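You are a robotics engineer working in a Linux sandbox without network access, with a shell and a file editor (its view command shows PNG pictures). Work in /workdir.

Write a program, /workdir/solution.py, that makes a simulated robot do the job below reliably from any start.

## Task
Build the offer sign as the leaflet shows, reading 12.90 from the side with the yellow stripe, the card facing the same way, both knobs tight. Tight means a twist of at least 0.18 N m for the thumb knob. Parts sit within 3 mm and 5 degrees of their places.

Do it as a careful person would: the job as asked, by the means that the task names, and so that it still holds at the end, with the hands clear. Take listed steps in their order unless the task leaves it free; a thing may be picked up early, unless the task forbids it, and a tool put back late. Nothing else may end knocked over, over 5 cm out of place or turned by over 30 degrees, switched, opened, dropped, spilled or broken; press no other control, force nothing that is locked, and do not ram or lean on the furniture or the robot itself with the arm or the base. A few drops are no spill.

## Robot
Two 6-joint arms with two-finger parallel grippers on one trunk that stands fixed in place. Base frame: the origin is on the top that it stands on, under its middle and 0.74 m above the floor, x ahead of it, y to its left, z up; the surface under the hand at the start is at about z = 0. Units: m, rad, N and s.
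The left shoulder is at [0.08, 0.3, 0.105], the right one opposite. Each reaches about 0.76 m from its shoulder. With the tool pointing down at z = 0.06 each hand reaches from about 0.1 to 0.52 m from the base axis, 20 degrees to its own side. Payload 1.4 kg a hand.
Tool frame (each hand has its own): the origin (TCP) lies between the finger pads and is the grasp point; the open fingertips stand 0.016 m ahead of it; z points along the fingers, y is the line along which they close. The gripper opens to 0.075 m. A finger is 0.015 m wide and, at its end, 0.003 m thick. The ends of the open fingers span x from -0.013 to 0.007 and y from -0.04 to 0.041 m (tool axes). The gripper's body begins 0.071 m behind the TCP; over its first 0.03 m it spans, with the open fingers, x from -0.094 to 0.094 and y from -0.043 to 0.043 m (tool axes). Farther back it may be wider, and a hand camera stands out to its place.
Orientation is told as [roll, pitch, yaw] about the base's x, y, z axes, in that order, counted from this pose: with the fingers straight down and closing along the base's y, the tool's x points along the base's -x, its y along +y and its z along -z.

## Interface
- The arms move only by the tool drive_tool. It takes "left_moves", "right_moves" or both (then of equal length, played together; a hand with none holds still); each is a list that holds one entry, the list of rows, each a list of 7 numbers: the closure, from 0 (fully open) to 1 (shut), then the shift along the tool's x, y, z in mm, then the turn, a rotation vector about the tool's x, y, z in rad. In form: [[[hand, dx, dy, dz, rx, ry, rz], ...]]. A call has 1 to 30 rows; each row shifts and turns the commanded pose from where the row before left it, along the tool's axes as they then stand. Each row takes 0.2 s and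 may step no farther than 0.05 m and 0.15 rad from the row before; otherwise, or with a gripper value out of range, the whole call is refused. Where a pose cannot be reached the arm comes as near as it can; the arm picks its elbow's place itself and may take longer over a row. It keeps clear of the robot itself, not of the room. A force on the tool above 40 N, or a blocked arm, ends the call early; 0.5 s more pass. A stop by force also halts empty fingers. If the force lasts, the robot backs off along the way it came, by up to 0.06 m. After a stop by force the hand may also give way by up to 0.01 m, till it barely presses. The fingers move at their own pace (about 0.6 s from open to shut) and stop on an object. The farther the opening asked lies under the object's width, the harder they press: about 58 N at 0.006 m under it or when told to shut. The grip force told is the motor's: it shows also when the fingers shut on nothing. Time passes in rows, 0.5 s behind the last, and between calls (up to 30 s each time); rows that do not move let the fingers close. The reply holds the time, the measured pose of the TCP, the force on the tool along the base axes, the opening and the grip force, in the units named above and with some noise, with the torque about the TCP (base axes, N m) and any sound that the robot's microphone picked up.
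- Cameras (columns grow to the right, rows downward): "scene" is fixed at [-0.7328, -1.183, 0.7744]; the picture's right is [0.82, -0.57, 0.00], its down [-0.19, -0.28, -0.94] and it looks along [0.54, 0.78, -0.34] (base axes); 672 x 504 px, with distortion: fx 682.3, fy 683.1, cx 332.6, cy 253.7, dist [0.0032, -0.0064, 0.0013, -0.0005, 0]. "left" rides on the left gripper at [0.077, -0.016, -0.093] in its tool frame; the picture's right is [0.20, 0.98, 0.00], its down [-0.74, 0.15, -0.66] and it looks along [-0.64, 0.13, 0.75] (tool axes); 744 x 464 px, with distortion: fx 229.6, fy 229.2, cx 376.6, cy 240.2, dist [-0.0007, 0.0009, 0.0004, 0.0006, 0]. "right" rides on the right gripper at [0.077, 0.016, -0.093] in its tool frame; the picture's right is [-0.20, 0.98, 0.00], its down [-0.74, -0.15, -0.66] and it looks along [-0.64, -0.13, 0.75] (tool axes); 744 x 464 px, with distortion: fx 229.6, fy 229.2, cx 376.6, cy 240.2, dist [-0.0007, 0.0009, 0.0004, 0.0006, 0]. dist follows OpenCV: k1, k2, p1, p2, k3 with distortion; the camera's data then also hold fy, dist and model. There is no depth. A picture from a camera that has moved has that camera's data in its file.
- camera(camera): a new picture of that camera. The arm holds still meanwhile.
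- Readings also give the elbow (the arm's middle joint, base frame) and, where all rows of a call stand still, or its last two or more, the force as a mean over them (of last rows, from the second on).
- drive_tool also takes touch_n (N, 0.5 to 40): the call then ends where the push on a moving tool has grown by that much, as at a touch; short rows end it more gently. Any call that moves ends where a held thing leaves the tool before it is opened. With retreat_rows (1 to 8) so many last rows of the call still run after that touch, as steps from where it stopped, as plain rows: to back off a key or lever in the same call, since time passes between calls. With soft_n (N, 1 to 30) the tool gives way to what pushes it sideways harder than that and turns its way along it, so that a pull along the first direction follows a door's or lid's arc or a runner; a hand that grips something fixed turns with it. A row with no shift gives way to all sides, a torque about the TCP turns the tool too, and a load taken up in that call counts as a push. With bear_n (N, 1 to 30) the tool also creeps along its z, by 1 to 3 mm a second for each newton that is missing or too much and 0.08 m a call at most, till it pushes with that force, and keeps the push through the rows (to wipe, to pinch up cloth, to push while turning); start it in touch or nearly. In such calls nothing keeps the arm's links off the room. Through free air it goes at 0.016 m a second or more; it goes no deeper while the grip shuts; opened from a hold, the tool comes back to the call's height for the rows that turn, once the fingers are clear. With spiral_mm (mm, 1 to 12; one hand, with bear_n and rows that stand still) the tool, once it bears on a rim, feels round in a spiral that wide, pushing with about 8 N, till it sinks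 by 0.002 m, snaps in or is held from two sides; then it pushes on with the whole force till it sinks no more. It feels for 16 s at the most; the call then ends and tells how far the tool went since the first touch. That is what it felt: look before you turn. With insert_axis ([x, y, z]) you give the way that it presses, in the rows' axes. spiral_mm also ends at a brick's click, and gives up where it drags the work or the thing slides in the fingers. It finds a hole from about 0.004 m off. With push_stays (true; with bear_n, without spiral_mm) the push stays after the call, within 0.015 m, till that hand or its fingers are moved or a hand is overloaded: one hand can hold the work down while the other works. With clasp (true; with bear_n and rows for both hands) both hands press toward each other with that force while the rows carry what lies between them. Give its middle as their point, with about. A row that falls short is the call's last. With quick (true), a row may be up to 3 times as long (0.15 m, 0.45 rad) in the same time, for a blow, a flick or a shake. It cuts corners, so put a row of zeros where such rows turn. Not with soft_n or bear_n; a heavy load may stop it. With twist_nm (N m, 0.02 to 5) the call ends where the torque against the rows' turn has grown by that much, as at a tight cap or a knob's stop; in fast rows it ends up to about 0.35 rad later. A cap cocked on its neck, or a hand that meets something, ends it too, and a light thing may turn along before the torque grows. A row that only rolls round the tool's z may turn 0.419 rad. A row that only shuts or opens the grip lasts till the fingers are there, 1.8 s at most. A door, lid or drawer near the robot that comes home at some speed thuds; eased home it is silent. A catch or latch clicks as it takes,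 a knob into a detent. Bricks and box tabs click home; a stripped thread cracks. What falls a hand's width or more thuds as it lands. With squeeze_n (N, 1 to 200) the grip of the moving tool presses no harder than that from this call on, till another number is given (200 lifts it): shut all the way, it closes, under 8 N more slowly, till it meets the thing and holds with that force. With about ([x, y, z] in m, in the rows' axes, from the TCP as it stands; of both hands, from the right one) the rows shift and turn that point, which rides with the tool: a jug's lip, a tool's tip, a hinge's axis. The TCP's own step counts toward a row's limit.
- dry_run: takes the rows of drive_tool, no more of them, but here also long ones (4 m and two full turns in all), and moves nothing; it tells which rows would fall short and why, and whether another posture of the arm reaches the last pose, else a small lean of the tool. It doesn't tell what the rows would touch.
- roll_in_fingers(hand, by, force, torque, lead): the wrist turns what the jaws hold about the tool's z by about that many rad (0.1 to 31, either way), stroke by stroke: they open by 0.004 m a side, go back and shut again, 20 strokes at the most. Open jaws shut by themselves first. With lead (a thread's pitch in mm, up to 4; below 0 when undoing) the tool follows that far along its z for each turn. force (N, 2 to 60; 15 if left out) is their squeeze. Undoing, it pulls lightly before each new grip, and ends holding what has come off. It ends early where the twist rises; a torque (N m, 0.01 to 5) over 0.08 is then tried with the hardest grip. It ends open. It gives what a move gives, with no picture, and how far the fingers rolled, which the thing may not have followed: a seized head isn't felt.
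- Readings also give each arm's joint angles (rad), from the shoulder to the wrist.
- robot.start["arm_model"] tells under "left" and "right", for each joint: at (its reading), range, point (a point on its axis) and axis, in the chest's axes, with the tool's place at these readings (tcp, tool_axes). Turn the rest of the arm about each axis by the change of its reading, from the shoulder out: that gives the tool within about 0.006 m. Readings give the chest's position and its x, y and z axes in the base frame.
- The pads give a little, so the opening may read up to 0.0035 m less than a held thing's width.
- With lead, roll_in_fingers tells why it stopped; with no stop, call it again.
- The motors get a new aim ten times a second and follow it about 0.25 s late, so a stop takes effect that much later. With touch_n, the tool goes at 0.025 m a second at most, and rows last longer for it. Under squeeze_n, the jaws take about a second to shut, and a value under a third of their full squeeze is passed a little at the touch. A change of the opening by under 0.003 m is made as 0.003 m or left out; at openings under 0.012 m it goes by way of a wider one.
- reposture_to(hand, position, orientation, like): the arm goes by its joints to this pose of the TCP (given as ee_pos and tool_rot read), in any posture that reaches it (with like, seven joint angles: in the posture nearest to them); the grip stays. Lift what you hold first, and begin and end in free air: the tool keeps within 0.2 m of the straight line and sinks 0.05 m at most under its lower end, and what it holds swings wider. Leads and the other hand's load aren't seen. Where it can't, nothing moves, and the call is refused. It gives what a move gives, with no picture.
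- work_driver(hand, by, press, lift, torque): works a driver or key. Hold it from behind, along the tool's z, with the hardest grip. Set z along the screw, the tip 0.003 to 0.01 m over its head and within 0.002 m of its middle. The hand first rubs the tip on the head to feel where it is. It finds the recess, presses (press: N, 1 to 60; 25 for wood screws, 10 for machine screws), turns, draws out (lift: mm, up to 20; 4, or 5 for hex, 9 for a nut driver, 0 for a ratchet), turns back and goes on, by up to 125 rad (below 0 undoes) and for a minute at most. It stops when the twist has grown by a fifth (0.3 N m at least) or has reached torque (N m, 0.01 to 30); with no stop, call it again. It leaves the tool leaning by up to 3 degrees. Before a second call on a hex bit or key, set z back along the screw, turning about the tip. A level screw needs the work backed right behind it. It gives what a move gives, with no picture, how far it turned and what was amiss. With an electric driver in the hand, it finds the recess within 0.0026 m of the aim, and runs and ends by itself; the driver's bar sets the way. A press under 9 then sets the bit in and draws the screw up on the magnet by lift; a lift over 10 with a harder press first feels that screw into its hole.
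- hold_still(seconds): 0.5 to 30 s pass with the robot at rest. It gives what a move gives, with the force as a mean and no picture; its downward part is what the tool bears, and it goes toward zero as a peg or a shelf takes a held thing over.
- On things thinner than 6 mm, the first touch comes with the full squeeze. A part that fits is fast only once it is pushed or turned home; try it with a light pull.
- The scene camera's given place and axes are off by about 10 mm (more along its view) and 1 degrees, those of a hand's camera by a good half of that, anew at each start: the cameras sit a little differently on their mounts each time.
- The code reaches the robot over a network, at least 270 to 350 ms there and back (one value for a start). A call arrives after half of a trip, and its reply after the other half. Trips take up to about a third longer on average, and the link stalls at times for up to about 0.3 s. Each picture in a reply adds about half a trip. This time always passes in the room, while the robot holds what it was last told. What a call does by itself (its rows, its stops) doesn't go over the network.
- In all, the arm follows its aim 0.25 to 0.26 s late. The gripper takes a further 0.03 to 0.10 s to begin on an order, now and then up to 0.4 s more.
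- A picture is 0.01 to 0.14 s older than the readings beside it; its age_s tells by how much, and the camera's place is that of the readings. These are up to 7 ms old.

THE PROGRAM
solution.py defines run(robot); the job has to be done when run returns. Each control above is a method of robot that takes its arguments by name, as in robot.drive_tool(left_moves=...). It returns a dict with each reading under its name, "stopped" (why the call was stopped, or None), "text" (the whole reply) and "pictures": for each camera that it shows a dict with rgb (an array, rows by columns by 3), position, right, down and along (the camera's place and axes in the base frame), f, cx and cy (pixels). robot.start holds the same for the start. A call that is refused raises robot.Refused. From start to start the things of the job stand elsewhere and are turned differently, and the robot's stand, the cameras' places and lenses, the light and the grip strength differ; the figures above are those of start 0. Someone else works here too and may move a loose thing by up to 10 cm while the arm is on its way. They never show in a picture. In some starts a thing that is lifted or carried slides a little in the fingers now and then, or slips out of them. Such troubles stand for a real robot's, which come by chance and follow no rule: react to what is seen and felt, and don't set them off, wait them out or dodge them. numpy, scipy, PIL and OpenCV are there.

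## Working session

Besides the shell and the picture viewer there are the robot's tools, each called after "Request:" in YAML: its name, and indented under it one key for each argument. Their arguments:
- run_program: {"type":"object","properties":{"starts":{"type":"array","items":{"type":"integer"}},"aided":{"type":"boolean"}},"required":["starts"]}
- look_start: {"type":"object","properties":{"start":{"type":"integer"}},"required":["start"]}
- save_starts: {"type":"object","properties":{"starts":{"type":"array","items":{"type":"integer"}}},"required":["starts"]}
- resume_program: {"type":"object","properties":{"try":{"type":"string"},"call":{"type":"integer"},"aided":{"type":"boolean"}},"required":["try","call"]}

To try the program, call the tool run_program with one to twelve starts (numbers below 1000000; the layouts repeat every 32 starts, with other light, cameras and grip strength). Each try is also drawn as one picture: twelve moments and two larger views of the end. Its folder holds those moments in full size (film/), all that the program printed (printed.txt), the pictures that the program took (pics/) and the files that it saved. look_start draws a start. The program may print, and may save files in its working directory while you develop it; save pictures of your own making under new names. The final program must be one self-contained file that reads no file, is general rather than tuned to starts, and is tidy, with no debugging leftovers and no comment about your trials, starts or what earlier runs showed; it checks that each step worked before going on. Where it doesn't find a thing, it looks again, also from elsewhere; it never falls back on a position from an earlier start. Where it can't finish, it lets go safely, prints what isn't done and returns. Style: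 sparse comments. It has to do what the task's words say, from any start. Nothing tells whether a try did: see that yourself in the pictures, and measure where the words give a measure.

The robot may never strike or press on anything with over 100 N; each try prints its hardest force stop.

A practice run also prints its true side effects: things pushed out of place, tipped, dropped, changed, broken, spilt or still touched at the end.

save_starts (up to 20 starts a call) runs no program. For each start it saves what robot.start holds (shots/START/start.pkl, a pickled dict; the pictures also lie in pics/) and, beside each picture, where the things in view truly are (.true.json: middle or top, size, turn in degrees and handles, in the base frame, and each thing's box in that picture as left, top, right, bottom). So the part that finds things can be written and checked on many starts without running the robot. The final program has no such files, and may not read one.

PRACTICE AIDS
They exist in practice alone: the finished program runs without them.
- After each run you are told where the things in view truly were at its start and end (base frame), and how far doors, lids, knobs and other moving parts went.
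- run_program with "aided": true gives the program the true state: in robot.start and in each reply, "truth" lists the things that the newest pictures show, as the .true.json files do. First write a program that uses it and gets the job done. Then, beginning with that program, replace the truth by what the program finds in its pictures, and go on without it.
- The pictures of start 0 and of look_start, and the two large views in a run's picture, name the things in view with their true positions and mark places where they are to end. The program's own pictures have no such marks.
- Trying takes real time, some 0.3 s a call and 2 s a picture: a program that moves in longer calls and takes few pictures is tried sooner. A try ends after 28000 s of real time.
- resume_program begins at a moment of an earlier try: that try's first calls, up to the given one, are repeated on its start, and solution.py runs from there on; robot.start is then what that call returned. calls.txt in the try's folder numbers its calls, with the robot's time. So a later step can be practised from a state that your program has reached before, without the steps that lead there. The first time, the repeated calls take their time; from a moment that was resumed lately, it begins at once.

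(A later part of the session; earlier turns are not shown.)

```bash
cd /workdir && cat src/d_picture.py src/e_belief.py src/f_track.py
```

```text
# ---------------------------------------------------------------- pictures

class Picture:
    """One picture of a hand's camera, with the arm's state when it was taken."""

    def __init__(self, arm, arms, shot):
        self.arm, self.q, self.way, self.gap = arm, arm.q.copy(), arm.way.copy(), arm.gap
        self.rgb = np.asarray(shot["rgb"])
        self.focal = np.array([shot["f"], shot.get("fy", shot["f"])])
        self.centre = np.array([shot["cx"], shot["cy"]])
        self.dist = shot.get("dist", [0] * 5)
        balls = [np.column_stack(other.balls(other.q, other.gap)) for other in arms]
        self.balls = np.vstack([b[-LIMB_BALLS:] if other is arm else b for b, other in zip(balls, arms)])
        self.last = np.array(self.rgb.shape[1::-1]) - 1

    def tool(self):
        return self.arm.tool(self.q, self.way)

    def pose(self):
        return self.tool() @ self.arm.lens()

    def pixels(self, seen):
        """Where points, given in the camera's axes, show; those behind it fall far outside."""
        ahead = np.maximum(seen[..., 2], 1e-3)
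        x, y = np.clip(seen[..., 0] / ahead, -4, 4), np.clip(seen[..., 1] / ahead, -4, 4)
        k1, k2, p1, p2 = self.dist[:4]
        r2 = np.minimum(x * x + y * y, 5)
        swell = 1 + k1 * r2 + k2 * r2 * r2
        u = x * swell + 2 * p1 * x * y + p2 * (r2 + 2 * x * x)
        v = y * swell + 2 * p2 * x * y + p1 * (r2 + 2 * y * y)
        return np.stack([np.where(seen[..., 2] > 0.01, u, 9), v], -1) * self.focal + self.centre

    def lookup(self, image, u):
        whole = np.clip(u + 0.5, 0, self.last).astype(int)
        return image[whole[..., 1], whole[..., 0]]

    def sample(self, u):
        return cv2.remap(self.rgb.astype(np.float32), u.astype(np.float32), None, cv2.INTER_LINEAR)

    def free_of_hand(self, gap):
        """1 where the camera sees past its own hand, 0 there and along the picture's border."""
        free = np.zeros(self.rgb.shape[:2], np.uint8)
        free[3:-3, 3:-3] = 1
        levels = [0.016, -0.012, -0.042, -0.053, -0.072]
        pieces = [[(x, k * (gap / 2 + t), z) for z in pair for x in (finger_back(z), 0.007)
                   for t in (0, finger_thickness(z) + 0.001)]
                  for pair in zip(levels, levels[1:]) for k in (-1, 1)]
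        pieces.append(grid([-0.07, 0.008], [-0.046, 0.046], [-0.069, -0.125]))
        pieces.append(grid([-0.03, 0.008], self.arm.side * (gap / 2 + np.array([-0.036, 0.026])), [-0.0625, -0.072]))
        for piece in pieces:
            outline = self.pixels(apply(inv(self.arm.lens()), piece))
            cv2.fillConvexPoly(free, cv2.convexHull(np.round(outline).astype(np.int32)), 0)
        return cv2.erode(free, np.ones((7, 7), np.uint8))

    @cached_property
    def free(self):
        return self.free_of_hand(self.gap)

    def on_plane(self, u, height):
        """Where the rays through pixels meet a level plane; NaN where they run upward."""
        camera = self.pose()
        rays = np.c_[(u - self.centre) / self.focal, np.ones(len(u))] @ axes(camera).T
        return pos(camera) + rays * (height - camera[2, 3]) / np.where(rays[:, 2:] < -0.02, rays[:, 2:], np.nan)

    def balanced(self):
        """The picture in multiples of the table's colour."""
        u = grid(range(8, self.last[0], 12), range(8, self.last[1], 12))
        free = self.lookup(self.free, u) > 0
        near = free & (norm(self.on_plane(u, 0)[:, :2] - [0.2, self.pose()[1, 3]]) < 0.4)
        samples = self.lookup(self.rgb, u[near if near.sum() > 60 else free]).astype(float)
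        grey = samples.std(1) < 0.2 * samples.mean(1)
        table = np.median(samples[grey] if grey.sum() > 20 else samples, 0)
        return ((self.rgb + 3.0) / (table + 3)).astype(np.float32)

    @cached_property
    def colours(self):
        """How much each pixel is of each colour, in 40ths. Dark and white only count against their surroundings."""
        r, g, b = cv2.split(cv2.GaussianBlur(self.balanced(), (0, 0), 0.6))
        light, rich = np.log((r + g + b) / 3), 1 - b / np.maximum(r, g)
        hue = (g - b) / np.maximum(r - b, 0.02)
        vivid = ramp(rich, 0.22, 0.36)
        yellow = vivid * ramp(hue, 0.6, 0.7) * ramp(hue, 1.4, 1.1)
        red = vivid * ramp(hue, 0.33, 0.22)
        printed = vivid * cv2.morphologyEx(yellow, cv2.MORPH_CLOSE, np.ones((11, 11), np.uint8))
        maps = {DARK: (1 - vivid) * np.clip(-light / 0.35, -1.5, 2.5) - vivid,
                WHITE: (1 - vivid) * np.clip(light / 0.3 + np.minimum(rich, 0.15) / 0.12, -1.5, 3) - vivid,
                RED: red * (1 - printed),
                YELLOW: printed,
                GREEN: vivid * ramp(hue, 1.4, 2),
                WOOD: vivid * ramp(hue, 0.22, 0.33) * ramp(hue, 0.7, 0.6),
                METAL: (1 - vivid) * np.minimum(abs(light - cv2.blur(light, (41, 41))) / 0.15, 2)}
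        return np.stack([np.round(40 * maps[colour]).astype(np.int8) for colour in sorted(maps)])

    def tint(self, colour, u):
        return self.lookup(self.colours[colour], u) * np.float32(1 / 40)

    @cached_property
    def window(self):
        """The part of the picture to aim things at."""
        return cv2.erode(self.free_of_hand(FULL_GAP), np.ones((25, 25), np.uint8))
# ---------------------------------------------------------------- what is where

ON_TABLE = np.array([6, 6, 0.2, 2, 2, 80]) * 1e-3
FOUND = np.array([2, 2, 0.2, 2, 2, 50]) * 1e-3
SNUG = np.diag([0.3, 0.3, 0.3, 3, 3, 3]) ** 2 * 1e-6
STANDING = np.array([1.5, 1.5, 0.3, 10, 10, 20]) * 1e-3


class Thing:
    """A part with its pose: in the tool's frame while an arm holds it, else in the room's."""

    def __init__(self, name, shape, slots):
        self.name, self.shape, self.slots = name, shape, slots
        self.T, self.arm = None, None

    def pose(self):
        return self.arm.tool() @ self.T if self.arm else self.T

    def scatter(self, spread, pivot=None):
        """The covariance of a shift, and of a turn about pivot, by so much."""
        moves = twists(np.eye(3), np.zeros(3) if pivot is None else pivot - pos(self.T)) * spread
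        return moves @ moves.T

    def boxes(self, T=None):
        T = self.pose() if T is None else T
        return [(T @ frame(box[:3]), box[3:]) for box in self.shape.boxes]


class Belief:
    """One Kalman filter over both arms' calibration and the poses of all things."""

    def __init__(self):
        self.arms = [Arm("left", 0), Arm("right", CAL_MEAN.size)]
        self.things = []
        self.cov = np.diag(np.tile(CAL_SPREAD.ravel(), 2) ** 2)

    def known(self):
        return [thing for thing in self.things if thing.T is not None]

    def add(self, name, shape):
        thing = Thing(name, shape, len(self.cov) + np.arange(6))
        self.things.append(thing)
        self.cov = np.pad(self.cov, (0, 6))
        return thing

    def snapshot(self):
        return self.cov.copy(), [arm.cal.copy() for arm in self.arms], [thing.T for thing in self.things]

    def restore(self, snapshot):
        self.cov, cals, poses = copy.deepcopy(snapshot)
        for arm, cal in zip(self.arms, cals):
            arm.cal = cal
        for thing, T in zip(self.things, poses):
            thing.T = T

    def put(self, thing, T, spread=ON_TABLE, arm=None, pivot=None):
        thing.T, thing.arm = T, arm
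        self.cov[thing.slots] = self.cov[:, thing.slots] = 0
        self.loosen(thing, thing.scatter(spread, pivot))

    def loosen(self, thing, cov):
        self.cov[np.ix_(thing.slots, thing.slots)] += cov

    def pin(self, thing):
        """Take a thing's pose as exact, so that all else is counted from it."""
        self.correct(np.eye(len(self.cov))[thing.slots], 1e10 * np.eye(6), np.zeros(6))

    def wander(self, arm, q):
        """What the calibration does not explain fades as the arm moves on."""
        keep = 0.97 * np.exp(-abs(q - arm.seen_at).sum() / 0.6)
        slots = arm.slots[DRIFT]
        arm.cal[DRIFT] *= keep
        self.cov[slots] *= keep
        self.cov[:, slots] *= keep
        self.cov[slots, slots] += (1 - keep ** 2) * CAL_SPREAD[DRIFT] ** 2
        arm.seen_at = q.copy()

    def tool_twists(self, arm, q, way):
        J = np.zeros((6, len(self.cov)))
        J[:, arm.slots[:MOUNT]] = arm.jacobian(q, way)[:, None] * arm.terms(q, way)
        J[:, arm.slots[MOUNT]] = twists(np.eye(3), pos(arm.mount()))
        return J

    def seen_from(self, picture, thing):
        """How the filter's state moves a thing against a picture's camera."""
        J = -self.tool_twists(picture.arm, picture.q, picture.way)
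        J[:, picture.arm.slots[LENS]] = -twists(axes(picture.tool()), pos(picture.pose()))
        place = pos(thing.pose())
        if thing.arm:
            J += self.tool_twists(thing.arm, thing.arm.q, thing.arm.way)
        J[:, thing.slots] = twists(axes(thing.arm.tool()) if thing.arm else np.eye(3), place)
        return twists(np.eye(3), -place) @ J

    def shift(self, change):
        for arm in self.arms:
            arm.cal += change[arm.slots]
        for thing in self.known():
            thing.T = nudged(thing.T, change[thing.slots])

    def correct(self, J, information, pull):
        """Take in a measurement of J @ state, given as information and information @ value."""
        cross = self.cov @ J.T
        gain = cross @ np.linalg.inv(np.eye(6) + information @ J @ cross)
        self.cov -= gain @ information @ cross.T
        self.cov = (self.cov + self.cov.T) / 2
        self.shift(gain @ pull)
# ---------------------------------------------------------------- matching shapes to pictures

def block(x, y, z):
    low, high = np.array([x, y, z], float).T
    return frame((low + high) / 2), (high - low) / 2


FIXTURES = [block((-0.052, 0.052), (-0.052, 0.052), (0, 0.1)), block((-0.25, 0.03), (-0.03, 0.03), (0.1, 0.8))]
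for y in (0.3, -0.3):
    FIXTURES += [block((0.02, 0.1), (y - 0.04, y + 0.04), (0, 0.15)),
                 block((0.02, 0.097), (y - 0.102, y + 0.102), (0, 0.002))]


def behind(eye, points, boxes, pad):
    """Which points are hidden from the eye by boxes."""
    if not boxes:
        return np.zeros(len(points), bool)
    back, half = inv(np.array([T for T, _ in boxes])), np.array([h for _, h in boxes])[:, None] + pad
    start = apply(back, eye)[:, None]
    rays = apply(back, points) - start + 1e-12
    cuts = np.sort([(half - start) / rays, (-half - start) / rays], 0)
    return (np.maximum(cuts[0].max(-1), 0) < np.minimum(cuts[1].min(-1), 1)).any(0)


def behind_balls(eye, points, balls):
    rays = points - eye
    along = np.clip((balls[:, :3] - eye) @ rays.T / norm(rays) ** 2, 0, 1)
    return (norm(along[..., None] * rays - (balls[:, None, :3] - eye)) < balls[:, 3:] + 0.003).any(0)


def in_sight(picture, points, boxes):
    camera = picture.pose()
    shown = picture.lookup(picture.free, picture.pixels(apply(inv(camera), points))) > 0
    shown[shown] = ~(behind(pos(camera), points[shown], boxes, 0.001)
                     | behind_balls(pos(camera), points[shown], picture.balls))
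    return shown


def colour_match(picture, shape, poses, open_view):
    """For each pose: how well the shape's colour fills its outline and ends there, and how much of it shows."""
    M = inv(picture.pose()) @ poses
    eye = pos(inv(M))

    def facing(spots, first):
        return eye @ spots[:, first:first + 3].T - (spots[:, :3] * spots[:, first:first + 3]).sum(1)

    def sample(spots, weights, colour):
        u = picture.pixels(apply(M, spots[:, :3]))
        shown = weights * picture.lookup(open_view, u)
        share = shown.sum(1) / (weights.sum(1) + 1e-9)
        return picture.tint(colour, u), shown / (shown.sum(1, keepdims=True) + 1e-9), share

    skin, halo = shape.skin, shape.halo
    inner, inner_weights, shown = sample(skin, np.maximum(facing(skin, 3), 0) * skin[:, 6], shape.colour)
    outer, outer_weights, around = sample(halo, (facing(halo, 3) * facing(halo, 6) < 0) * halo[:, 9], shape.colour)
    high, low = (inner * inner_weights).sum(1, keepdims=True), (outer * outer_weights).sum(1, keepdims=True)
    level, step = (high + low) / 2, np.maximum(high - low, 0.1) / 3
    fits = ((ramp(inner, level - step, level + step) * inner_weights).sum(1)
            - (ramp(outer, level - step, level + step) * outer_weights).sum(1)) * ramp(high - low, 0, 0.7)[:, 0]
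    if shape.badge:
        colour, spots = shape.badge
        values, weights, share = sample(spots, np.ones_like(facing(spots, 3)), colour)
        share *= ramp(facing(spots, 3)[:, 0] / norm(eye), 0.1, 0.3) / 2
        fits += share * ((np.clip(values, 0, 1) * weights).sum(1) - fits)
    return fits, np.minimum(shown, 1.5 * around)


def climb(score, poses, step, rounds=(1, 0.6, 0.35, 0.2), keep=10):
    """Random search: the best poses are scattered again and again, by less each time."""
    for shrink in rounds:
        best = poses[np.argsort(-score(poses))[:keep]]
        noise = shrink * RNG.normal(size=(24, len(best), 6)) @ step.T
        poses = np.concatenate([best, nudged(best, noise).reshape(-1, 4, 4)])
    scores = score(poses)
    return poses[scores.argmax()], scores.max()


def root(cov):
    values, vectors = np.linalg.eigh(cov)
    return vectors * np.sqrt(np.maximum(values, 1e-14))


Fit = namedtuple("Fit", "T information pull support")


class Outline:
    """Points along those edges of a shape that a picture should show."""

    def __init__(self, picture, shape, T, boxes):
        self.picture, self.camera = picture, picture.pose()
        edges, eye = shape.edges, apply(inv(T), pos(self.camera))
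        a, b = edges[:, :3], edges[:, 3:6]
        view = unit(eye - (a + b) / 2)
        facing = np.array([(view * edges[:, 6:9]).sum(1), (view * edges[:, 9:12]).sum(1)])
        visible = np.where(edges[:, 12] > 0, facing.prod(0) < 0, facing.max(0) > 0.12)
        if shape.colour == DARK:
            visible &= np.maximum(apply(T, a)[:, 2], apply(T, b)[:, 2]) > 0.002
        span = norm(np.cross(view, b - a)) / norm(eye - (a + b) / 2) * picture.focal[0]
        counts = visible * np.clip(np.round(span / 4 + 0.2), 0, 30).astype(int)
        self.edge = np.repeat(np.arange(len(edges)), counts)
        t = (np.arange(counts.sum()) - np.repeat(counts.cumsum() - counts, counts) + 0.5) / counts[self.edge]
        self.points, self.along = a[self.edge] + t[:, None] * (b - a)[self.edge], unit(b - a)[self.edge]
        total = len(t)
        own = [(T @ frame(box[:3]), box[3:]) for box in shape.boxes]
        places = apply(T, self.points)
        kept = in_sight(picture, places, boxes) & ~behind(pos(self.camera), places, own, -0.0004)
        self.points, self.along, self.edge = self.points[kept], self.along[kept], self.edge[kept]
        self.shown = kept.sum() / max(total, 1)

    def project(self, T):
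        """Pixels, steps across the edges there, and by how many steps a nudge of T moves them."""
        M = inv(self.camera) @ T
        seen = apply(M, self.points)
        u = self.picture.pixels(seen)
        normals = unit(self.picture.pixels(seen + 1e-4 * self.along @ axes(M).T) - u) @ [[0, 1], [-1, 0]]
        scaled = normals * self.picture.focal / seen[:, 2:]
        pull = np.c_[scaled, -(scaled * seen[:, :2]).sum(1) / seen[:, 2]] @ axes(self.camera).T
        stride = np.maximum(0.0006 * self.picture.focal[0] / seen[:, 2:], 1)
        return u, normals * stride, np.c_[pull, np.cross(self.points @ axes(T).T, pull)] / stride

    def contrast(self, u, normals, reach):
        """The strength of edges across each point, at offsets of half a step."""
        offsets = np.arange(-2 * reach - 2, 2 * reach + 3) / 2
        beside = np.vstack([u + side * normals @ [[0, -1], [1, 0]] for side in (-1, 0, 1)])
        where = beside[:, None] + offsets[:, None] * np.tile(normals, (3, 1))[:, None]
        lines = self.picture.sample(where).reshape(3, len(u), -1, 3).mean(0)
        return offsets[2:-2], norm(lines[:, 4:] - lines[:, :-4]) / np.sqrt(lines[:, 2:-2].mean(2) + 15)

    def nearest_edges(self, u, normals, reach):
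        offsets, strength = self.contrast(u, normals, reach)
        left, middle, right = strength[:, :-2], strength[:, 1:-1], strength[:, 2:]
        merit = ((middle >= left) & (middle > right) & (middle > 0.9)) * np.minimum(middle, 5)
        rows, k = np.arange(len(u)), (merit * np.exp(-(offsets[1:-1] / reach) ** 2)).argmax(1)
        a, b, c = left[rows, k], middle[rows, k], right[rows, k]
        shift = np.clip(0.25 * (a - c) / np.minimum(a - 2 * b + c, -1e-6), -0.25, 0.25)
        return offsets[k + 1] + shift, np.minimum(merit[rows, k] / 3, 1)

    def refine(self, T, prior, cov):
        """Fit the edges from T on. Gives the pose, what the edges tell about prior, and their support."""
        crowd = np.bincount(self.edge)[self.edge]
        precision = np.linalg.inv(cov + 1e-12 * np.eye(6))
        for reach in (3, 2, 2):
            u, normals, J = self.project(T)
            offsets, strength = self.nearest_edges(u, normals, reach)
            start, step = between(prior, T), np.zeros(6)
            for _ in range(4):
                misses = offsets - J @ step
                weights = strength / (1 + (misses / (0.3 * reach)) ** 2) ** 2 / (0.3 ** 2 + crowd * 0.15 ** 2)
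                information, pull = J.T * weights @ J, J.T @ (weights * (offsets + J @ start))
                step = np.linalg.solve(information + precision, pull) - start
            T = nudged(T, step)
        ray = pos(T) - pos(self.camera)
        floor = block_diag(0.00012 ** 2 * np.eye(3) + 0.003 ** 2 * np.outer(ray, ray),
                           0.004 ** 2 * np.eye(3) - 0.0037 ** 2 * np.outer(unit(ray), unit(ray)))
        blur = np.linalg.inv(np.eye(6) + information @ floor)
        return Fit(T, blur @ information, blur @ pull, ((strength > 0) & (abs(misses) < 0.8)).mean())


def edge_search(outlines, T, cov):
    """The pose within cov whose edges lie best on those of the outlines' pictures."""
    views = [outline.project(T) for outline in outlines]
    moves = np.vstack([J for _, _, J in views]) @ root(cov)
    spread = norm(moves).max()
    if spread < 0.8:
        return T
    reach = int(min(3 * spread + 2, 24))
    strength = np.vstack([outline.contrast(u, normals, reach)[1] for outline, (u, normals, _) in zip(outlines, views)])
    strength = np.minimum(strength / 4, 1) ** 0.7
    best, rows = np.zeros((1, 6)), np.arange(len(moves))
    for shrink in (1, 0.5, 0.25, 0.12):
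        table = cv2.GaussianBlur(strength, (0, 0), 1 + 0.5 * spread * shrink, sigmaY=0.01)
        trials = best[RNG.integers(len(best), size=700)] + shrink * RNG.normal(size=(700, 6))
        trials[:len(best)] = best
        columns = np.clip(2 * (trials @ moves.T + reach) + 0.5, 0, 4 * reach).astype(int)
        best = trials[np.argsort(0.002 * norm(trials) ** 2 - table[rows, columns].mean(1))[:12]]
    return nudged(T, root(cov) @ best[0])
```

```bash
cd /workdir && cat src/g_sight.py src/j2_read.py
```

```text
# ---------------------------------------------------------------- finding things

def agreement(shares):
    """How well a picture bears out what is believed; 1 where it shows too little to tell."""
    shares = [share for share in shares.values() if share is not None]
    return np.mean(shares) if len(shares) > 2 else 1


class Sight(Belief):
    """Finds things in pictures and feeds what it measures to the filter."""

    def boxes(self, skip=()):
        return FIXTURES + [box for thing in self.known() if thing not in skip for box in thing.boxes()]

    def open_view(self, picture, skip=()):
        """1 where neither the robot nor a known thing is in the picture."""
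        view, back = picture.free.copy(), inv(picture.pose())
        for T, half in self.boxes(skip):
            corners = apply(back @ T, grid([-1, 1], [-1, 1], [-1, 1]) * (half + 0.001))
            if corners[:, 2].min() > 0.02:
                cv2.fillConvexPoly(view, cv2.convexHull(picture.pixels(corners).round().astype(np.int32)), 0)
        for centre, radius in zip(apply(back, picture.balls[:, :3]), picture.balls[:, 3]):
            if centre[2] > 0.06:
                size = radius * picture.focal[0] * norm(centre) / centre[2] ** 2
                cv2.circle(view, picture.pixels(centre).round().astype(int).tolist(), int(size) + 1, 0, -1)
        return view

    def fit(self, picture, thing, cov, tries=2):
        """The best fit of a thing within cov of where it is expected; None if it is hidden."""
        prior, boxes = thing.pose(), self.boxes([thing])
        outline = Outline(picture, thing.shape, prior, boxes)
        if len(outline.points) < 10 or outline.shown < 0.2:
            return None
        fits, moves = [outline.refine(edge_search([outline], prior, cov), prior, cov)], outline.project(prior)[2]
        if norm(moves @ root(cov)).max() < 5 or thing.shape.colour == METAL:
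            return fits[0]
        view, precision = self.open_view(picture, [thing]), np.linalg.inv(cov + 1e-12 * np.eye(6))
        near = np.linalg.inv(precision + moves.T @ moves / len(moves) / 2.5 ** 2)

        def score(poses):
            match, shown = colour_match(picture, thing.shape, poses, view)
            steps = between(prior, poses)
            return match * ramp(shown, 0, 0.4) - 0.004 * (steps @ precision * steps).sum(1)

        for _ in range(tries):
            scatter = RNG.normal(size=(600, 6)) * RNG.uniform(0, 1.3, (600, 1)) @ root(cov).T
            T = climb(score, nudged(prior, scatter), root(cov), (0.4, 0.25, 0.15, 0.1, 0.06))[0]
            outline = Outline(picture, thing.shape, T, boxes)
            if len(outline.points) >= 10 and outline.shown >= 0.2:
                fits.append(outline.refine(edge_search([outline], T, near), prior, cov))
        return max(fits, key=lambda fit: fit.support)

    def track(self, picture, thing, need=0.55):
        """Measure a thing where it is expected. Gives the share of its edges found, None if it is hidden."""
        J = self.seen_from(picture, thing)
        cov = J @ self.cov @ J.T
        fit = self.fit(picture, thing, cov)
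        if fit is None:
            return None
        surprise = fit.pull @ np.linalg.pinv(fit.information + fit.information @ cov @ fit.information, 1e-9) @ fit.pull
        support = fit.support * (surprise < 40)
        if support >= need:
            self.correct(J, fit.information, fit.pull)
        return support

    def take_in(self, picture, things=None, skip=()):
        """Measure things where they are expected; if few show there, allow that the arm has given way more than usual."""
        self.wander(picture.arm, picture.q)
        things, drift = [thing for thing in things or self.known() if thing not in skip], picture.arm.slots[DRIFT]
        before = self.snapshot()
        shares = {thing: self.track(picture, thing) for thing in things}
        if agreement(shares) < 0.62:
            first = self.snapshot()
            self.restore(before)
            self.cov[drift, drift] += (5 * CAL_SPREAD[DRIFT]) ** 2
            again = {thing: self.track(picture, thing, need=0.65) for thing in things}
            if agreement(again) > agreement(shares) + 0.1:
                return again
            self.restore(first)
        return shares

    def locate(self, thing, pictures, slack):
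        """Measure a thing that may have jumped within slack. Gives the shares of the pictures that show it.

        A jump counts only if it explains all pictures together clearly better.
        """
        def score(shares):
            return np.mean([0.5 if share is None else share for share in shares])

        before = self.snapshot()
        shares = [self.track(picture, thing) for picture in pictures]
        best = score(shares) + 0.15, shares, self.snapshot()
        for order in itertools.permutations(pictures) if min(score([share]) for share in shares) < 0.7 else ():
            self.restore(before)
            self.loosen(thing, slack)
            for picture in order:
                self.track(picture, thing, need=0.62)
            shares = [fit and fit.support for fit in (self.fit(picture, thing, SNUG) for picture in pictures)]
            if score(shares) > max(best[0], 0.58):
                best = score(shares), shares, self.snapshot()
        self.restore(best[2])
        return [share for share in best[1] if share is not None]

    def learn_lens(self, picture):
        """Find where the camera sits from a picture of the open fingers against a blurred room."""
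        arm, fingers = picture.arm, self.add("fingers", open_fingers(picture.arm.side))
        self.put(fingers, np.eye(4), np.zeros(6), arm)
        picture.free = np.ones_like(picture.free)
        guesses = np.outer(np.arange(-0.036, 0.05, 0.005), np.r_[arm.lens()[:3, 2], 0, 0, 0])

        def support(guess, need=np.inf):
            arm.cal[LENS] = guess
            return self.track(picture, fingers, need=need) or 0

        shares = np.convolve([support(guess) for guess in guesses], [0.5, 1, 0.5], "same")
        tries = itertools.product((0.85, 0.75, 0.65), range(4), guesses[np.argsort(-shares)[:3]])
        found = any(support(guess, need) >= need for need, _, guess in tries)
        self.things.remove(fingers)
        if not found:
            raise Failure(f"the {arm.name} camera does not show its fingers")

    def from_above(self, shape, pictures, views, height, centre, radius, cell):
        """The shape's colour on a level plane, as all pictures show it together."""
        steps = np.arange(-radius, radius, cell)
        points = np.stack(np.broadcast_arrays(centre[0] + steps[:, None], centre[1] + steps, height), -1)
        total, weights = np.zeros((2, len(steps), len(steps)), np.float32)
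        for picture, view in zip(pictures, views):
            seen = apply(inv(picture.pose()), points)
            u = picture.pixels(seen)
            weight = picture.lookup(view, u) / norm(seen) ** 3
            total += weight * picture.tint(shape.colour, u)
            weights += weight
        return points, total / (weights + 0.5), (weights > 0).astype(np.float32)

    def polish(self, shape, poses, pictures, views):
        """The pose near the given ones that the pictures' colours bear out best, and its score."""
        merit = [colour_match(picture, shape, poses, view)[1].mean()
                 / norm(pos(picture.pose()) - pos(poses).mean(0)) for picture, view in zip(pictures, views)]
        chosen = np.argsort(merit)[::-1][:5]

        def score(poses):
            fits, shown = np.moveaxis([colour_match(pictures[k], shape, poses, views[k]) for k in chosen], 1, 0)
            return (fits * shown).sum(0) / (shown.sum(0) + 0.15)

        step = np.diag([0.005, 0.005, 0, 0, 0, min(0.008 / shape.size.max(), 0.2)])
        return climb(score, poses, step, (1.5, 1, 0.5, 0.3), keep=6)

    def hunt(self, shape, pictures, allowed, centre, radius, turns=UPRIGHT, tries=6):
        """Poses on the table at which the pictures show a shape, with their scores."""
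        views, cell, seeds = [self.open_view(picture) for picture in pictures], 0.004, []
        for rest in shape.resting(turns):
            size = abs(axes(rest)) @ shape.size
            points, plan, covered = self.from_above(shape, pictures, views, 0.7 * size[2], centre, radius, cell)
            yaws = np.arange(0, np.pi, 0.09 if size.max() > 0.1 else 0.4)
            responses = np.array([footprint_response(plan, covered, size, yaw, cell) for yaw in yaws])
            best = responses.max(0) * allowed(points)
            peaks = np.argwhere((best > 0.1) & (best == cv2.dilate(best, np.ones((9, 9), np.uint8))))
            seeds += [(best[i, j], frame(points[i, j] * [1, 1, 0], rot(2, yaws[responses[:, i, j].argmax()])) @ rest)
                      for i, j in peaks]
        spins = rot(2, np.arange(0, 2 * np.pi, np.pi if shape.size.max() > 0.1 else np.pi / 8))
        return [self.polish(shape, frame(pos(seed), spins @ axes(seed)), pictures, views)
                for _, seed in sorted(seeds, key=lambda seed: -seed[0])[:tries]]

    def nearest_views(self, T, pictures, count):
        """The pictures that show a place from nearest."""
        def merit(picture):
            return in_sight(picture, apply(T, 0.01 * np.eye(3)), FIXTURES).mean() / norm(pos(picture.pose()) - pos(T))
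        return sorted(pictures, key=merit, reverse=True)[:count]

    def sharpen(self, shape, T, pictures):
        """The pose on the table near T at which the edges fit several pictures at once."""
        for spread in (0.007, 0.0025):
            outlines = [Outline(picture, shape, T, self.boxes()) for picture in self.nearest_views(T, pictures, 6)]
            outlines = [outline for outline in outlines if len(outline.points) >= 10]
            if outlines:
                T = edge_search(outlines, T, np.diag([spread, spread, 0, 0, 0, min(spread / shape.size.max(), 0.1)]) ** 2)
        return T

    def support(self, thing, T, pictures, spread=FOUND):
        """The share of a thing's edges that the pictures would show if it stood at T."""
        self.put(thing, T, spread)
        shares = [self.track(picture, thing, need=np.inf) for picture in self.nearest_views(T, pictures, 4)]
        thing.T = None
        return np.mean([share for share in shares if share is not None] or 0)

    def settle_on(self, thing, T, pictures, spread=FOUND):
        self.put(thing, T, spread)
        for picture in self.nearest_views(T, pictures, 6):
            self.take_in(picture, [thing])

    def find_base(self, picture):
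        """The base by its yellow stripe, in one picture of a camera whose place is only roughly known."""
        count, labels = cv2.connectedComponents(((picture.colours[YELLOW] > 20) * picture.free).astype(np.uint8))
        best = None, 0
        for label in range(1, count):
            spots = picture.on_plane(np.argwhere(labels == label)[:, ::-1], 0.015)[:, :2]
            if len(spots) < 80 or not np.isfinite(spots).all() or spots[:, 0].mean() > 0.47:
                continue
            middle = spots.mean(0)
            spread, directions = np.linalg.eigh(np.cov(spots.T))
            width, length = np.sqrt(12 * spread)
            if 0.09 < length < 0.15 and 0.01 < width < 0.026:
                yaws = np.arctan2(*directions[::-1, 1]) + np.array([0, np.pi])
                poses = frame(np.r_[middle, 0], rot(2, yaws)) @ frame((0, 0.035, 0.018))
                hit = climb(lambda T: np.prod(colour_match(picture, BASE, T, picture.free), 0), poses,
                            np.diag([0.005, 0.005, 0.008, 0.03, 0.03, 0.04]), (1, 1, 0.6, 0.35, 0.2))
                if hit[1] > best[1] and abs(wrap(yaw_of(hit[0]) + QUARTER)) < 1.4:
                    best = hit
        return best


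def footprint_response(plan, covered, size, yaw, cell):
    """How much a rectangle at each place of a plan stands out from the strip around it."""
    half = int(norm(size[:2]) / 2 / cell) + 5
    steps = np.arange(-half, half + 1) * cell
    local = abs(np.stack(np.broadcast_arrays(steps[:, None], steps), -1) @ rot(2, yaw)[:2, :2])
    outside = (local - size[:2] / 2).max(-1)
    means = []
    for region in (outside < 0, (outside > 0.004) & (outside < 0.014)):
        kernel = (region / region.sum()).astype(np.float32)
        share = cv2.filter2D(covered, -1, kernel)
        means.append(cv2.filter2D(plan, -1, kernel) / np.maximum(share, 0.05))
    return (means[0] - means[1]) * ramp(share, 0.2, 0.6)


class Calibration:
    """Sightings of the base, each fitted by itself, from which both arms are worked out at once."""

    def __init__(self, sight, base):
        self.sight, self.base, self.sightings = sight, base, []
        self.prior, self.moved = sight.cov.copy(), np.zeros(len(sight.cov))

    def add(self, picture):
        J = self.sight.seen_from(picture, self.base)
        fits = [self.sight.fit(picture, self.base, J @ cov @ J.T, 3) for cov in (self.prior, self.sight.cov)]
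        fit = max(filter(None, fits), key=lambda fit: fit.support, default=None)
        if fit is None or fit.support < 0.5:
            return False
        camera = twists(axes(picture.pose()), np.zeros(3))
        noise = np.linalg.inv(camera.T @ fit.information @ camera + 10 * np.eye(6))
        self.sightings.append((picture, inv(picture.pose()) @ fit.T, noise))
        return picture in self.solve()

    def solve(self):
        """Least squares, leaving out sightings that the others contradict. Gives the pictures kept."""
        kept, rounds = list(self.sightings), 0
        drift = np.concatenate([arm.slots[DRIFT] for arm in self.sight.arms])
        while rounds < 3:
            H = np.array([self.sight.seen_from(picture, self.base) for picture, _, _ in kept])
            cameras = [twists(axes(picture.pose()), np.zeros(3)) for picture, _, _ in kept]
            noises = [camera @ noise @ camera.T + J * self.prior[drift, drift] @ J.T
                      for camera, (_, _, noise), J in zip(cameras, kept, H[..., drift])]
            H[..., drift] = 0
            H = np.vstack(H)
            misses = np.concatenate([between(self.base.T, picture.pose() @ T) for picture, T, _ in kept])
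            precision = np.linalg.inv(H @ self.prior @ H.T + block_diag(*noises))
            pulls = precision @ (misses + H @ self.moved)
            self.sight.shift(self.prior @ H.T @ pulls - self.moved)
            self.moved, rounds = self.prior @ H.T @ pulls, rounds + 1
            oddness = [pulls[k] @ np.linalg.solve(precision[np.ix_(k, k)], pulls[k])
                       for k in np.arange(len(H)).reshape(-1, 6)]
            if rounds > 1 and max(oddness) > 35 and len(kept) > 1:
                del kept[np.argmax(oddness)]
                rounds = 1
        self.sight.cov = self.prior - self.prior @ H.T @ precision @ H @ self.prior
        return [picture for picture, _, _ in kept]
# ---------------------------------------------------------------- reading the tiles

def oval(x, z, half_width, half_height):
    return rot(2, np.arange(17) * np.pi / 8)[:, :2, 0] * (half_width, half_height) + (x, z)


# The pen strokes of the figures, in mm from the middle of a tile's face.
STROKES = {"1": [[(-6, 8), (0.5, 12), (0.5, -11)], [(-7, -11), (8, -11)]],
           "2": [[(-6.5, 6.5), (-5, 10), (0, 11.5), (4.5, 10), (6.2, 6), (4.5, 2), (-4, -5.5), (-6.8, -11), (7.5, -11)]],
           "3": [[(-6.5, 7), (-4.5, 10.5), (0, 11.5), (4.5, 10), (6, 6), (4, 2), (-1.5, 0.5), (4, -1), (6.7, -5.5),
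                  (5, -10), (0, -11.7), (-5, -10.2), (-7, -6.5)]],
           "9": [oval(-0.3, 4.3, 6.3, 7), [(6.5, 4), (6.5, -3), (4.5, -9.5), (0, -11.7), (-4, -10.5), (-6, -7.5)]],
           "0": [oval(0, 0, 6.5, 11.6)], ".": [oval(0, -11, 1, 1)]}
STROKES["6"] = [-np.array(stroke) for stroke in STROKES["9"]]
MARKS, PRICE = "".join(STROKES), "12.90"


@cache
def figure(mark):
    """The ink on a face, a pixel to the mm."""
    ink = np.zeros((47 * 8, 33 * 8), np.uint8)
    lines = [np.int32((np.array(stroke) * [1, -1] + [16.5, 23.5]) * 8) for stroke in STROKES[mark]]
    cv2.polylines(ink, lines, False, 255, 32)
    return cv2.resize(ink, (33, 47), interpolation=cv2.INTER_AREA).astype(np.float32) / 255


def misfits(picture, T, reach, boxes):
    """How much worse than a blank each mark fits the front of a tile at T, over reach mm to either side."""
    face = apply(T, grid(range(18, -19, -1), [-7], range(-reach, reach + 1))[:, ::-1] * MM)
    ray = apply(inv(T), pos(picture.pose())) + 0.007 * EY
    u = picture.pixels(apply(inv(picture.pose()), face)).reshape(37, -1, 2)
    steps = np.array([u[18, 1] - u[18, 0], u[19, 0] - u[18, 0]])
    area = abs(np.linalg.det(steps))
    if ray[1] > -0.2 * norm(ray) or area < 0.14 or in_sight(picture, face[::7], boxes).mean() < 0.93:
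        return np.zeros(len(MARKS))
    r, g, _ = cv2.split(picture.sample(u))
    ink = (r - g) / np.median(r)
    ink = (ink - ink.mean()).ravel()
    blur = np.exp(-0.5 * (norm(grid(range(-8, 9), range(-8, 9))[:, ::-1] @ steps) / 0.85) ** 2).reshape(17, 17)
    costs = []
    for mark in MARKS:
        model = cv2.filter2D(figure(mark), -1, blur / blur.sum())[:, 13 - reach:20 + reach]
        models = np.lib.stride_tricks.sliding_window_view(model, u.shape[:2]).reshape(-1, ink.size)
        models = models - models.mean(1, keepdims=True)
        depth = np.clip(models @ ink / (norm(models) ** 2 + 1e-6), 0.25, 0.8)
        costs.append(((ink - depth[:, None] * models) ** 2).mean(1).min())
    return 10 * min(area, 0.6) * np.log((np.array(costs) + 2e-4) / ((ink ** 2).mean() + 2e-4))


class Reader(Surveyor):
    """Tells the tiles apart, and their fronts from their backs."""

    def facings(self, tile, upright=True):
        """The poses that look the same as a tile's own but for the print."""
        turns = rot(2, np.arange(0, 4, 1 if tile.shape is TILES["."] else 2) * QUARTER)
        return tile.T @ frame(R=turns if upright else np.concatenate([turns, turns @ rot(1, np.pi)]))

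    def doubts(self, tile, poses):
        reach, boxes = (5 if tile.shape is TILES["."] else 12), self.boxes([tile])
        return np.array([sum(misfits(picture, T, reach, boxes) for picture in self.pictures) for T in poses])

    def look_at_fronts(self, poses, used):
        """Take a picture of as many of these tiles' fronts as can be; False if none can be shown."""
        points, fronts = apply(poses, -0.007 * EY), -poses[:, :3, 1]

        def merit(shown, rays, q):
            area = (unit(rays) * fronts).sum(-1) * (0.23 / np.maximum(norm(rays), 0.15)) ** 2
            fresh = np.prod([ramp(norm(q - other), 0.1, 0.6) for other in used], 0)
            return fresh * (shown * ramp(area, 0.12, 0.6)).sum(1)

        (q, worth), arm = max(((self.viewpoint(arm, points + 0.003 * fronts, merit), arm) for arm in self.arms),
                              key=lambda option: option[0][1])
        if worth > 0.1:
            used.append(q)
            self.park(self.other(arm))
            if self.visit(arm, q):
                self.look(arm)
        return worth > 0.1

    def read_tiles(self):
        """Give each tile its mark and turn it the right way round, with closer looks where needed."""
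        tiles, used = [tile for tile in self.tiles if tile.T is not None], []
        while True:
            poses = [self.facings(tile) for tile in tiles]
            doubts = [self.doubts(tile, ways) + 4 * ((tile.shape is TILES["."]) != (np.array([*MARKS]) == "."))
                      for tile, ways in zip(tiles, poses)]
            costs = np.array([doubt.min(0) for doubt in doubts])
            pairs, sure, unread = list(zip(*linear_sum_assignment(costs))), {}, []
            for i, k in pairs:
                rival = costs + 1e3 * np.outer(np.arange(len(tiles)) == i, np.arange(len(MARKS)) == k)
                lead = rival[linear_sum_assignment(rival)].sum() - costs[linear_sum_assignment(costs)].sum()
                sure[MARKS[k]] = min(lead, np.diff(np.sort(doubts[i][:, k]))[0])
                if min(sure[MARKS[k]], -costs[i, k]) < 3:
                    unread += list(poses[i][doubts[i].min(1) < 2.5])
            done = all(min(sure[MARKS[k]], -costs[i, k]) >= 3 for i, k in pairs if MARKS[k] in PRICE)
            note("read " + " ".join("%s:%.1f" % x for x in sure.items()), len(unread), None)
            if done or not unread or len(used) >= 10 or not self.look_at_fronts(np.array(unread), used):
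                break
        if min(sure.get(mark, 0) for mark in PRICE) < 1.5:
            raise Failure("the tiles can't all be read")
        for i, k in pairs:
            tiles[i].name, tiles[i].shape = "tile " + MARKS[k], TILES[MARKS[k]]
            self.settle_on(tiles[i], poses[i][doubts[i][:, k].argmin()], self.pictures)

    def read_again(self, tile):
        """Turn a tile that has been moved the right way round; False if its print can't be seen."""
        used, k = [], MARKS.index(tile.name[-1])
        while True:
            poses = self.facings(tile, upright=False)
            doubts = self.doubts(tile, poses)[:, k] * (0.88 + 0.12 * poses[:, 2, 2]) - 1.5 * poses[:, 2, 2]
            sure = doubts.min() < -3 and np.diff(np.sort(doubts))[0] > 2
            if sure or len(used) >= 4 or not self.look_at_fronts(poses[doubts <= max(doubts.min(), 2.5)], used):
                tile.T = poses[doubts.argmin()]
                return sure
```

```bash
cd /workdir && cat src/j1_survey.py
```

```text
# ---------------------------------------------------------------- looking the table over

# Postures of the left arm, high and close to its shoulder, for use before anything is known.
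FIRST_LOOKS = np.array([[0.35, -0.55, 1.5, 1.43, 0.2, -1.8], [-0.1, -0.5, 1.5, 1.43, 0.5, -1.85],
                        [-0.6, -0.3, 1.25, 1.44, -0.12, 1.6], [0, -0.4, 1.45, 1.43, -0.5, 1.6],
                        [0.45, -0.55, 1.5, 1.43, -0.5, 1.6], [1.2, -0.5, 1.63, 1.3, -0.59, 1.58]])
BENCH = block((-0.62, 0.53), (-0.27, 0.47), (-1, 1))
IN_HOLDER = {CARD: [(0, 0.024, 0.031)], POST: [(-0.03, -0.02, 0.079), (0.03, -0.02, 0.079)]}


class Surveyor(Planner):
    """Moves the cameras about to find the parts and to calibrate the arms on them."""

    def __init__(self, robot):
        super().__init__()
        self.drive, self.pictures = Driver(robot, self.arms), []
        self.holder, self.leaflet = self.add("holder", HOLDER), self.add("leaflet", LEAFLET)
        self.card, self.posts = self.add("card", CARD), [self.add("post", POST) for _ in range(2)]
        self.rails = [self.add("tile rail", TILE_RAIL), self.add("card rail", CARD_RAIL), self.add("top rail", TOP_RAIL)]
        self.tiles = [self.add("tile", TILES["2"]) for _ in TILES]
        self.knobs = [self.add("knob", KNOB) for _ in range(2)]
        self.stowed = [*self.posts, self.card]

    def go(self, arm, q):
        self.drive.travel(arm, self.route(arm, q))

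    def visit(self, arm, q):
        """Go to a viewpoint; one that can't be got to is not offered again."""
        try:
            self.go(arm, q)
        except Astray:
            raise
        except Trouble:
            self.pools[arm] = self.pools[arm][norm(self.pools[arm] - q) > 0.4]
            return False
        return True

    def park(self, arm):
        if abs(arm.q - mirrored(arm, PARK)).max() > 0.06:
            self.go(arm, mirrored(arm, PARK))
        if arm.closure and not arm.held:
            self.drive.grip(arm, FULL_GAP)

    def snap(self, arm):
        self.pictures = self.pictures[-35:] + [self.drive.picture(arm)]
        return self.pictures[-1]

    def look(self, arm, things=None):
        return self.take_in(self.snap(arm), things)

    def on_bench(self, points):
        T, half = BENCH
        return (abs(apply(inv(self.base.T @ T), points.reshape(-1, 3))) < half).all(1).reshape(points.shape[:-1])

    def vacant(self, points):
        return self.on_bench(points) & (gaps_to_boxes(points, 0, self.boxes()) > 0.004)

    def first_looks(self):
        for arm in self.arms:
            self.drive.rise(arm)
            self.park(arm)
        for arm in self.arms:
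            for q in mirrored(arm, FIRST_LOOKS):
                self.go(arm, q)
                self.snap(arm)
            blurred = copy.copy(self.pictures[-1])
            blurred.rgb = np.median([picture.rgb for picture in self.pictures[-len(FIRST_LOOKS):]], 0)
            self.learn_lens(blurred)
            self.windows[arm] = self.pictures[-1]
            self.park(arm)

    def place_base(self):
        T, score, picture = max(((*self.find_base(picture), picture) for picture in self.pictures),
                                key=lambda hit: hit[1])
        if score < 0.55:
            raise Trouble("the base is not to be seen")
        self.put(self.base, frame(pos(T) * [1, 1, 0] + 0.018 * EZ, rot(2, yaw_of(T))), [0.03, 0.03, 0, 0, 0, 0.1])
        calibration = Calibration(self, self.base)
        for each in sorted(self.pictures, key=lambda each: each is not picture):
            calibration.add(each)
        return calibration

    def calibrate(self, arm, calibration):
        """Look at the base from several sides."""
        points = apply(self.base.T, grid([-0.13, -0.06, 0, 0.06, 0.13], [-0.048, 0.048], [0]))
        used, found = [], 0

        def merit(shown, rays, q):
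            middle = rays.mean(1)
            fresh = np.prod([ramp(norm(q - other), 0.3, 1.8) for other in used], 0)
            return shown.mean(1) ** 2 * ramp(norm(middle), 0.8, 0.25) * ramp(unit(middle)[:, 2], 0.2, 0.6) * fresh

        while found < 3 and len(used) < 6:
            used.append(self.viewpoint(arm, points, merit, [self.base])[0])
            found += self.visit(arm, used[-1]) and calibration.add(self.snap(arm))
        self.park(arm)

    def cover(self, centre, radius, times, use):
        """Take and use pictures till every spot of the bench within radius has shown well, so many times."""
        steps = np.arange(-radius, radius, min(radius / 4, 0.055))
        points = np.c_[centre[:2] + grid(steps, steps), np.full(len(steps) ** 2, 0.015)]
        points = points[self.vacant(points) & (norm(points[:, :2] - centre[:2]) < radius)
                        & (np.minimum(*(norm(points - arm.home) for arm in self.arms)) < 0.8)]

        def quality(shown, rays):
            return shown * ramp(norm(rays), 0.7, 0.35) * ramp(unit(rays)[..., 2], 0.25, 0.55)

        def covered(picture):
            return quality(in_sight(picture, points, self.boxes()), pos(picture.pose()) - points)

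        def merit(shown, rays, q):
            fresh = np.prod([ramp(norm(q - old.q), 0.1, 0.8) for old in self.pictures if old.arm is arm], 0)
            return 3 * fresh * np.clip(wanted, 0, quality(shown, rays)).mean(1)

        wanted = np.full(len(points), times) - sum(map(covered, self.pictures))
        for arm in sorted(self.arms, key=lambda arm: norm(arm.home - centre)):
            for _ in range(9):
                q, worth = self.viewpoint(arm, points, merit)
                if worth < 0.1:
                    break
                if self.visit(arm, q):
                    use(self.snap(arm))
                    wanted = wanted - covered(self.pictures[-1])
            self.park(arm)

    def assign(self, things, shapes, pictures, centre, radius, turns=UPRIGHT):
        """Give the things that are not placed yet the best of the hits for these shapes."""
        missing, hits = [thing for thing in things if thing.T is None], []

        def fits_in(shape, T):
            return self.vacant(apply(T, grid(np.linspace(-0.4, 0.4, 9), [0], [0]) * shape.size)).all()

        for shape in shapes if missing else ():
            missing[0].shape = shape
            for T, score in self.hunt(shape, pictures, self.vacant, centre, radius, turns, len(missing) + 5):
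                if score > 0.4 and fits_in(shape, T):
                    T = self.sharpen(shape, T, pictures)
                    hits.append((score * self.support(missing[0], T, pictures) * (0.95 + 0.05 * T[2, 2]), T, shape))
        for score, T, shape in sorted(hits, key=lambda hit: -hit[0]):
            if score > 0.38 and missing and fits_in(shape, T):
                note("hit %s %s" % (things[0].name, np.round(pos(T), 3)), score, None)
                missing[0].shape = shape
                self.settle_on(missing.pop(0), T, pictures)

    def best_hit(self, thing, groups, pictures):
        """The score and pose of the best match among groups of rough poses."""
        views, hits = [self.open_view(picture) for picture in pictures], []
        for poses in groups:
            T, score = self.polish(thing.shape, poses, pictures, views)
            T = self.sharpen(thing.shape, T, pictures)
            hits.append((score * self.support(thing, T, pictures), T, poses))
        note(thing.name, [hit[0] for hit in hits], None)
        return max(hits, key=lambda hit: hit[0])

    def place_leaflet(self, pictures):
        spots = grid(np.arange(-0.3, 0.5, 0.025), np.arange(0.2, 0.42, 0.025), [-0.018])
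        poses = self.base.T @ frame(spots) @ LEAFLET.resting(LEAFLET_LEAN)
        score, T, _ = self.best_hit(self.leaflet, np.array_split(poses, 6), pictures)
        if score > 0.15:
            self.settle_on(self.leaflet, T, pictures, [0.004, 0.004, 0.002, 0.005, 0.005, 0.02])

    def green_seen(self, T, pictures):
        """How much of the green picture on its front a card at T shows."""
        spots, total = apply(T, CARD.badge[1][:, :3]) - 0.001 * T[:3, 1], 0
        for picture in pictures:
            camera = picture.pose()
            facing = ramp(unit(pos(camera) - pos(T)) @ -T[:3, 1], 0.1, 0.4)
            green = picture.tint(GREEN, picture.pixels(apply(inv(camera), spots)))
            total += facing * (in_sight(picture, spots, self.boxes([self.card])) * (green - 0.2)).mean()
        return total

    def fill_holder(self, pictures):
        """Place what still stands in the holder; the card tells which way round that is."""
        turns = frame(R=rot(2, np.array([0, np.pi])))
        groups = [way @ frame(IN_HOLDER[CARD][0]) @ turns for way in self.holder.T @ turns]
        poses = self.best_hit(self.card, groups, pictures)[2]
        self.holder.T = poses[0] @ inv(frame(IN_HOLDER[CARD][0]))
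        note("green", [self.green_seen(T, pictures) for T in poses], None)
        self.settle_on(self.card, max(poses, key=lambda T: self.green_seen(T, pictures)), pictures, STANDING)
        for post, place in zip(self.posts, IN_HOLDER[POST]):
            if post in self.stowed:
                self.settle_on(post, self.holder.T @ frame(place), pictures, STANDING)

    def find_all(self, pictures):
        centre = pos(self.base.T @ BENCH[0])
        if self.leaflet.T is None:
            self.place_leaflet(pictures)
        self.assign([self.holder], [HOLDER], pictures, centre, 0.65)
        if self.holder.T is not None and self.card.T is None:
            self.fill_holder(pictures)
        for rail in self.rails:
            self.assign([rail], [rail.shape], pictures, centre, 0.65)
        self.assign(self.tiles, [TILES[mark] for mark in ".19"], pictures, centre, 0.65)
        self.assign(self.knobs, [KNOB], pictures, centre, 0.65)

    def survey(self):
        self.first_looks()
        calibration = self.place_base()
        self.pictures = []
        for arm in self.arms:
            self.calibrate(arm, calibration)
        self.cover(pos(self.base.T @ BENCH[0]), 0.7, 3, calibration.add)
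        self.pin(self.base)
        self.find_all(self.pictures)
        for times in (4, 6):
            if len(self.known()) < len(self.things):
                self.cover(pos(self.base.T @ BENCH[0]), 0.7, times, self.take_in)
                self.find_all(self.pictures)
        self.unseen = UNSEEN[1:] if self.leaflet.T is None else []

    def turn_over(self, thing):
        """Give a thing that has tumbled the half turn that shows most of its edges."""
        def evidence(T):
            self.put(thing, T, FOUND)
            total = 0
            for picture in self.nearest_views(T, self.pictures, 4):
                count = len(Outline(picture, thing.shape, T, self.boxes([thing])).points)
                total += count * ((self.track(picture, thing, need=np.inf) or 0.45) - 0.45 + 0.02 * T[2, 2])
            return total

        self.settle_on(thing, max(thing.T @ frame(R=HALF_TURNS), key=evidence), self.pictures)

    def find_again(self, things, guesses=()):
        """Look for things that are no longer where they were: at the poses guessed for the first, nearby, everywhere."""
        first, centre = things[0], pos(things[0].pose())
        stowed = self.stowed if first is self.holder else []
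        for arm in sorted(self.arms, key=lambda arm: norm(pos(arm.tool()) - centre), reverse=True):
            self.park(arm)
        for thing in [*things, *stowed]:
            thing.T = None
        heights = [0.05] + [pos(T)[2] + first.shape.size[2] / 2 for T in guesses] + [0.165] * len(stowed)
        self.unseen = self.unseen + [(inv(self.base.T) @ frame(centre * [1, 1, 0]), np.r_[0.2, 0.2, max(heights) - 0.01])]
        self.pictures = []
        try:
            for radius, times in ((0.17, 2.5), (0.17, 5), (0.35, 3), (0.8, 3)):
                self.cover(centre, radius, times, self.take_in)
                share, T = max(((self.support(first, T, self.pictures, STANDING), T) for T in guesses if first.T is None),
                               key=lambda hit: hit[0], default=(0, None))
                note("guess", share, None)
                for thing in things[int(share > 0.7):]:
                    self.assign([thing], [thing.shape], self.pictures, centre, radius, rests_of(thing.shape))
                if first.T is None and share > 0.55:
                    self.settle_on(first, T, self.pictures, STANDING)
                if all(thing.T is not None for thing in things):
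                    break
            if stowed and first.T is not None:
                self.fill_holder(self.pictures)
        finally:
            self.unseen.pop()
```

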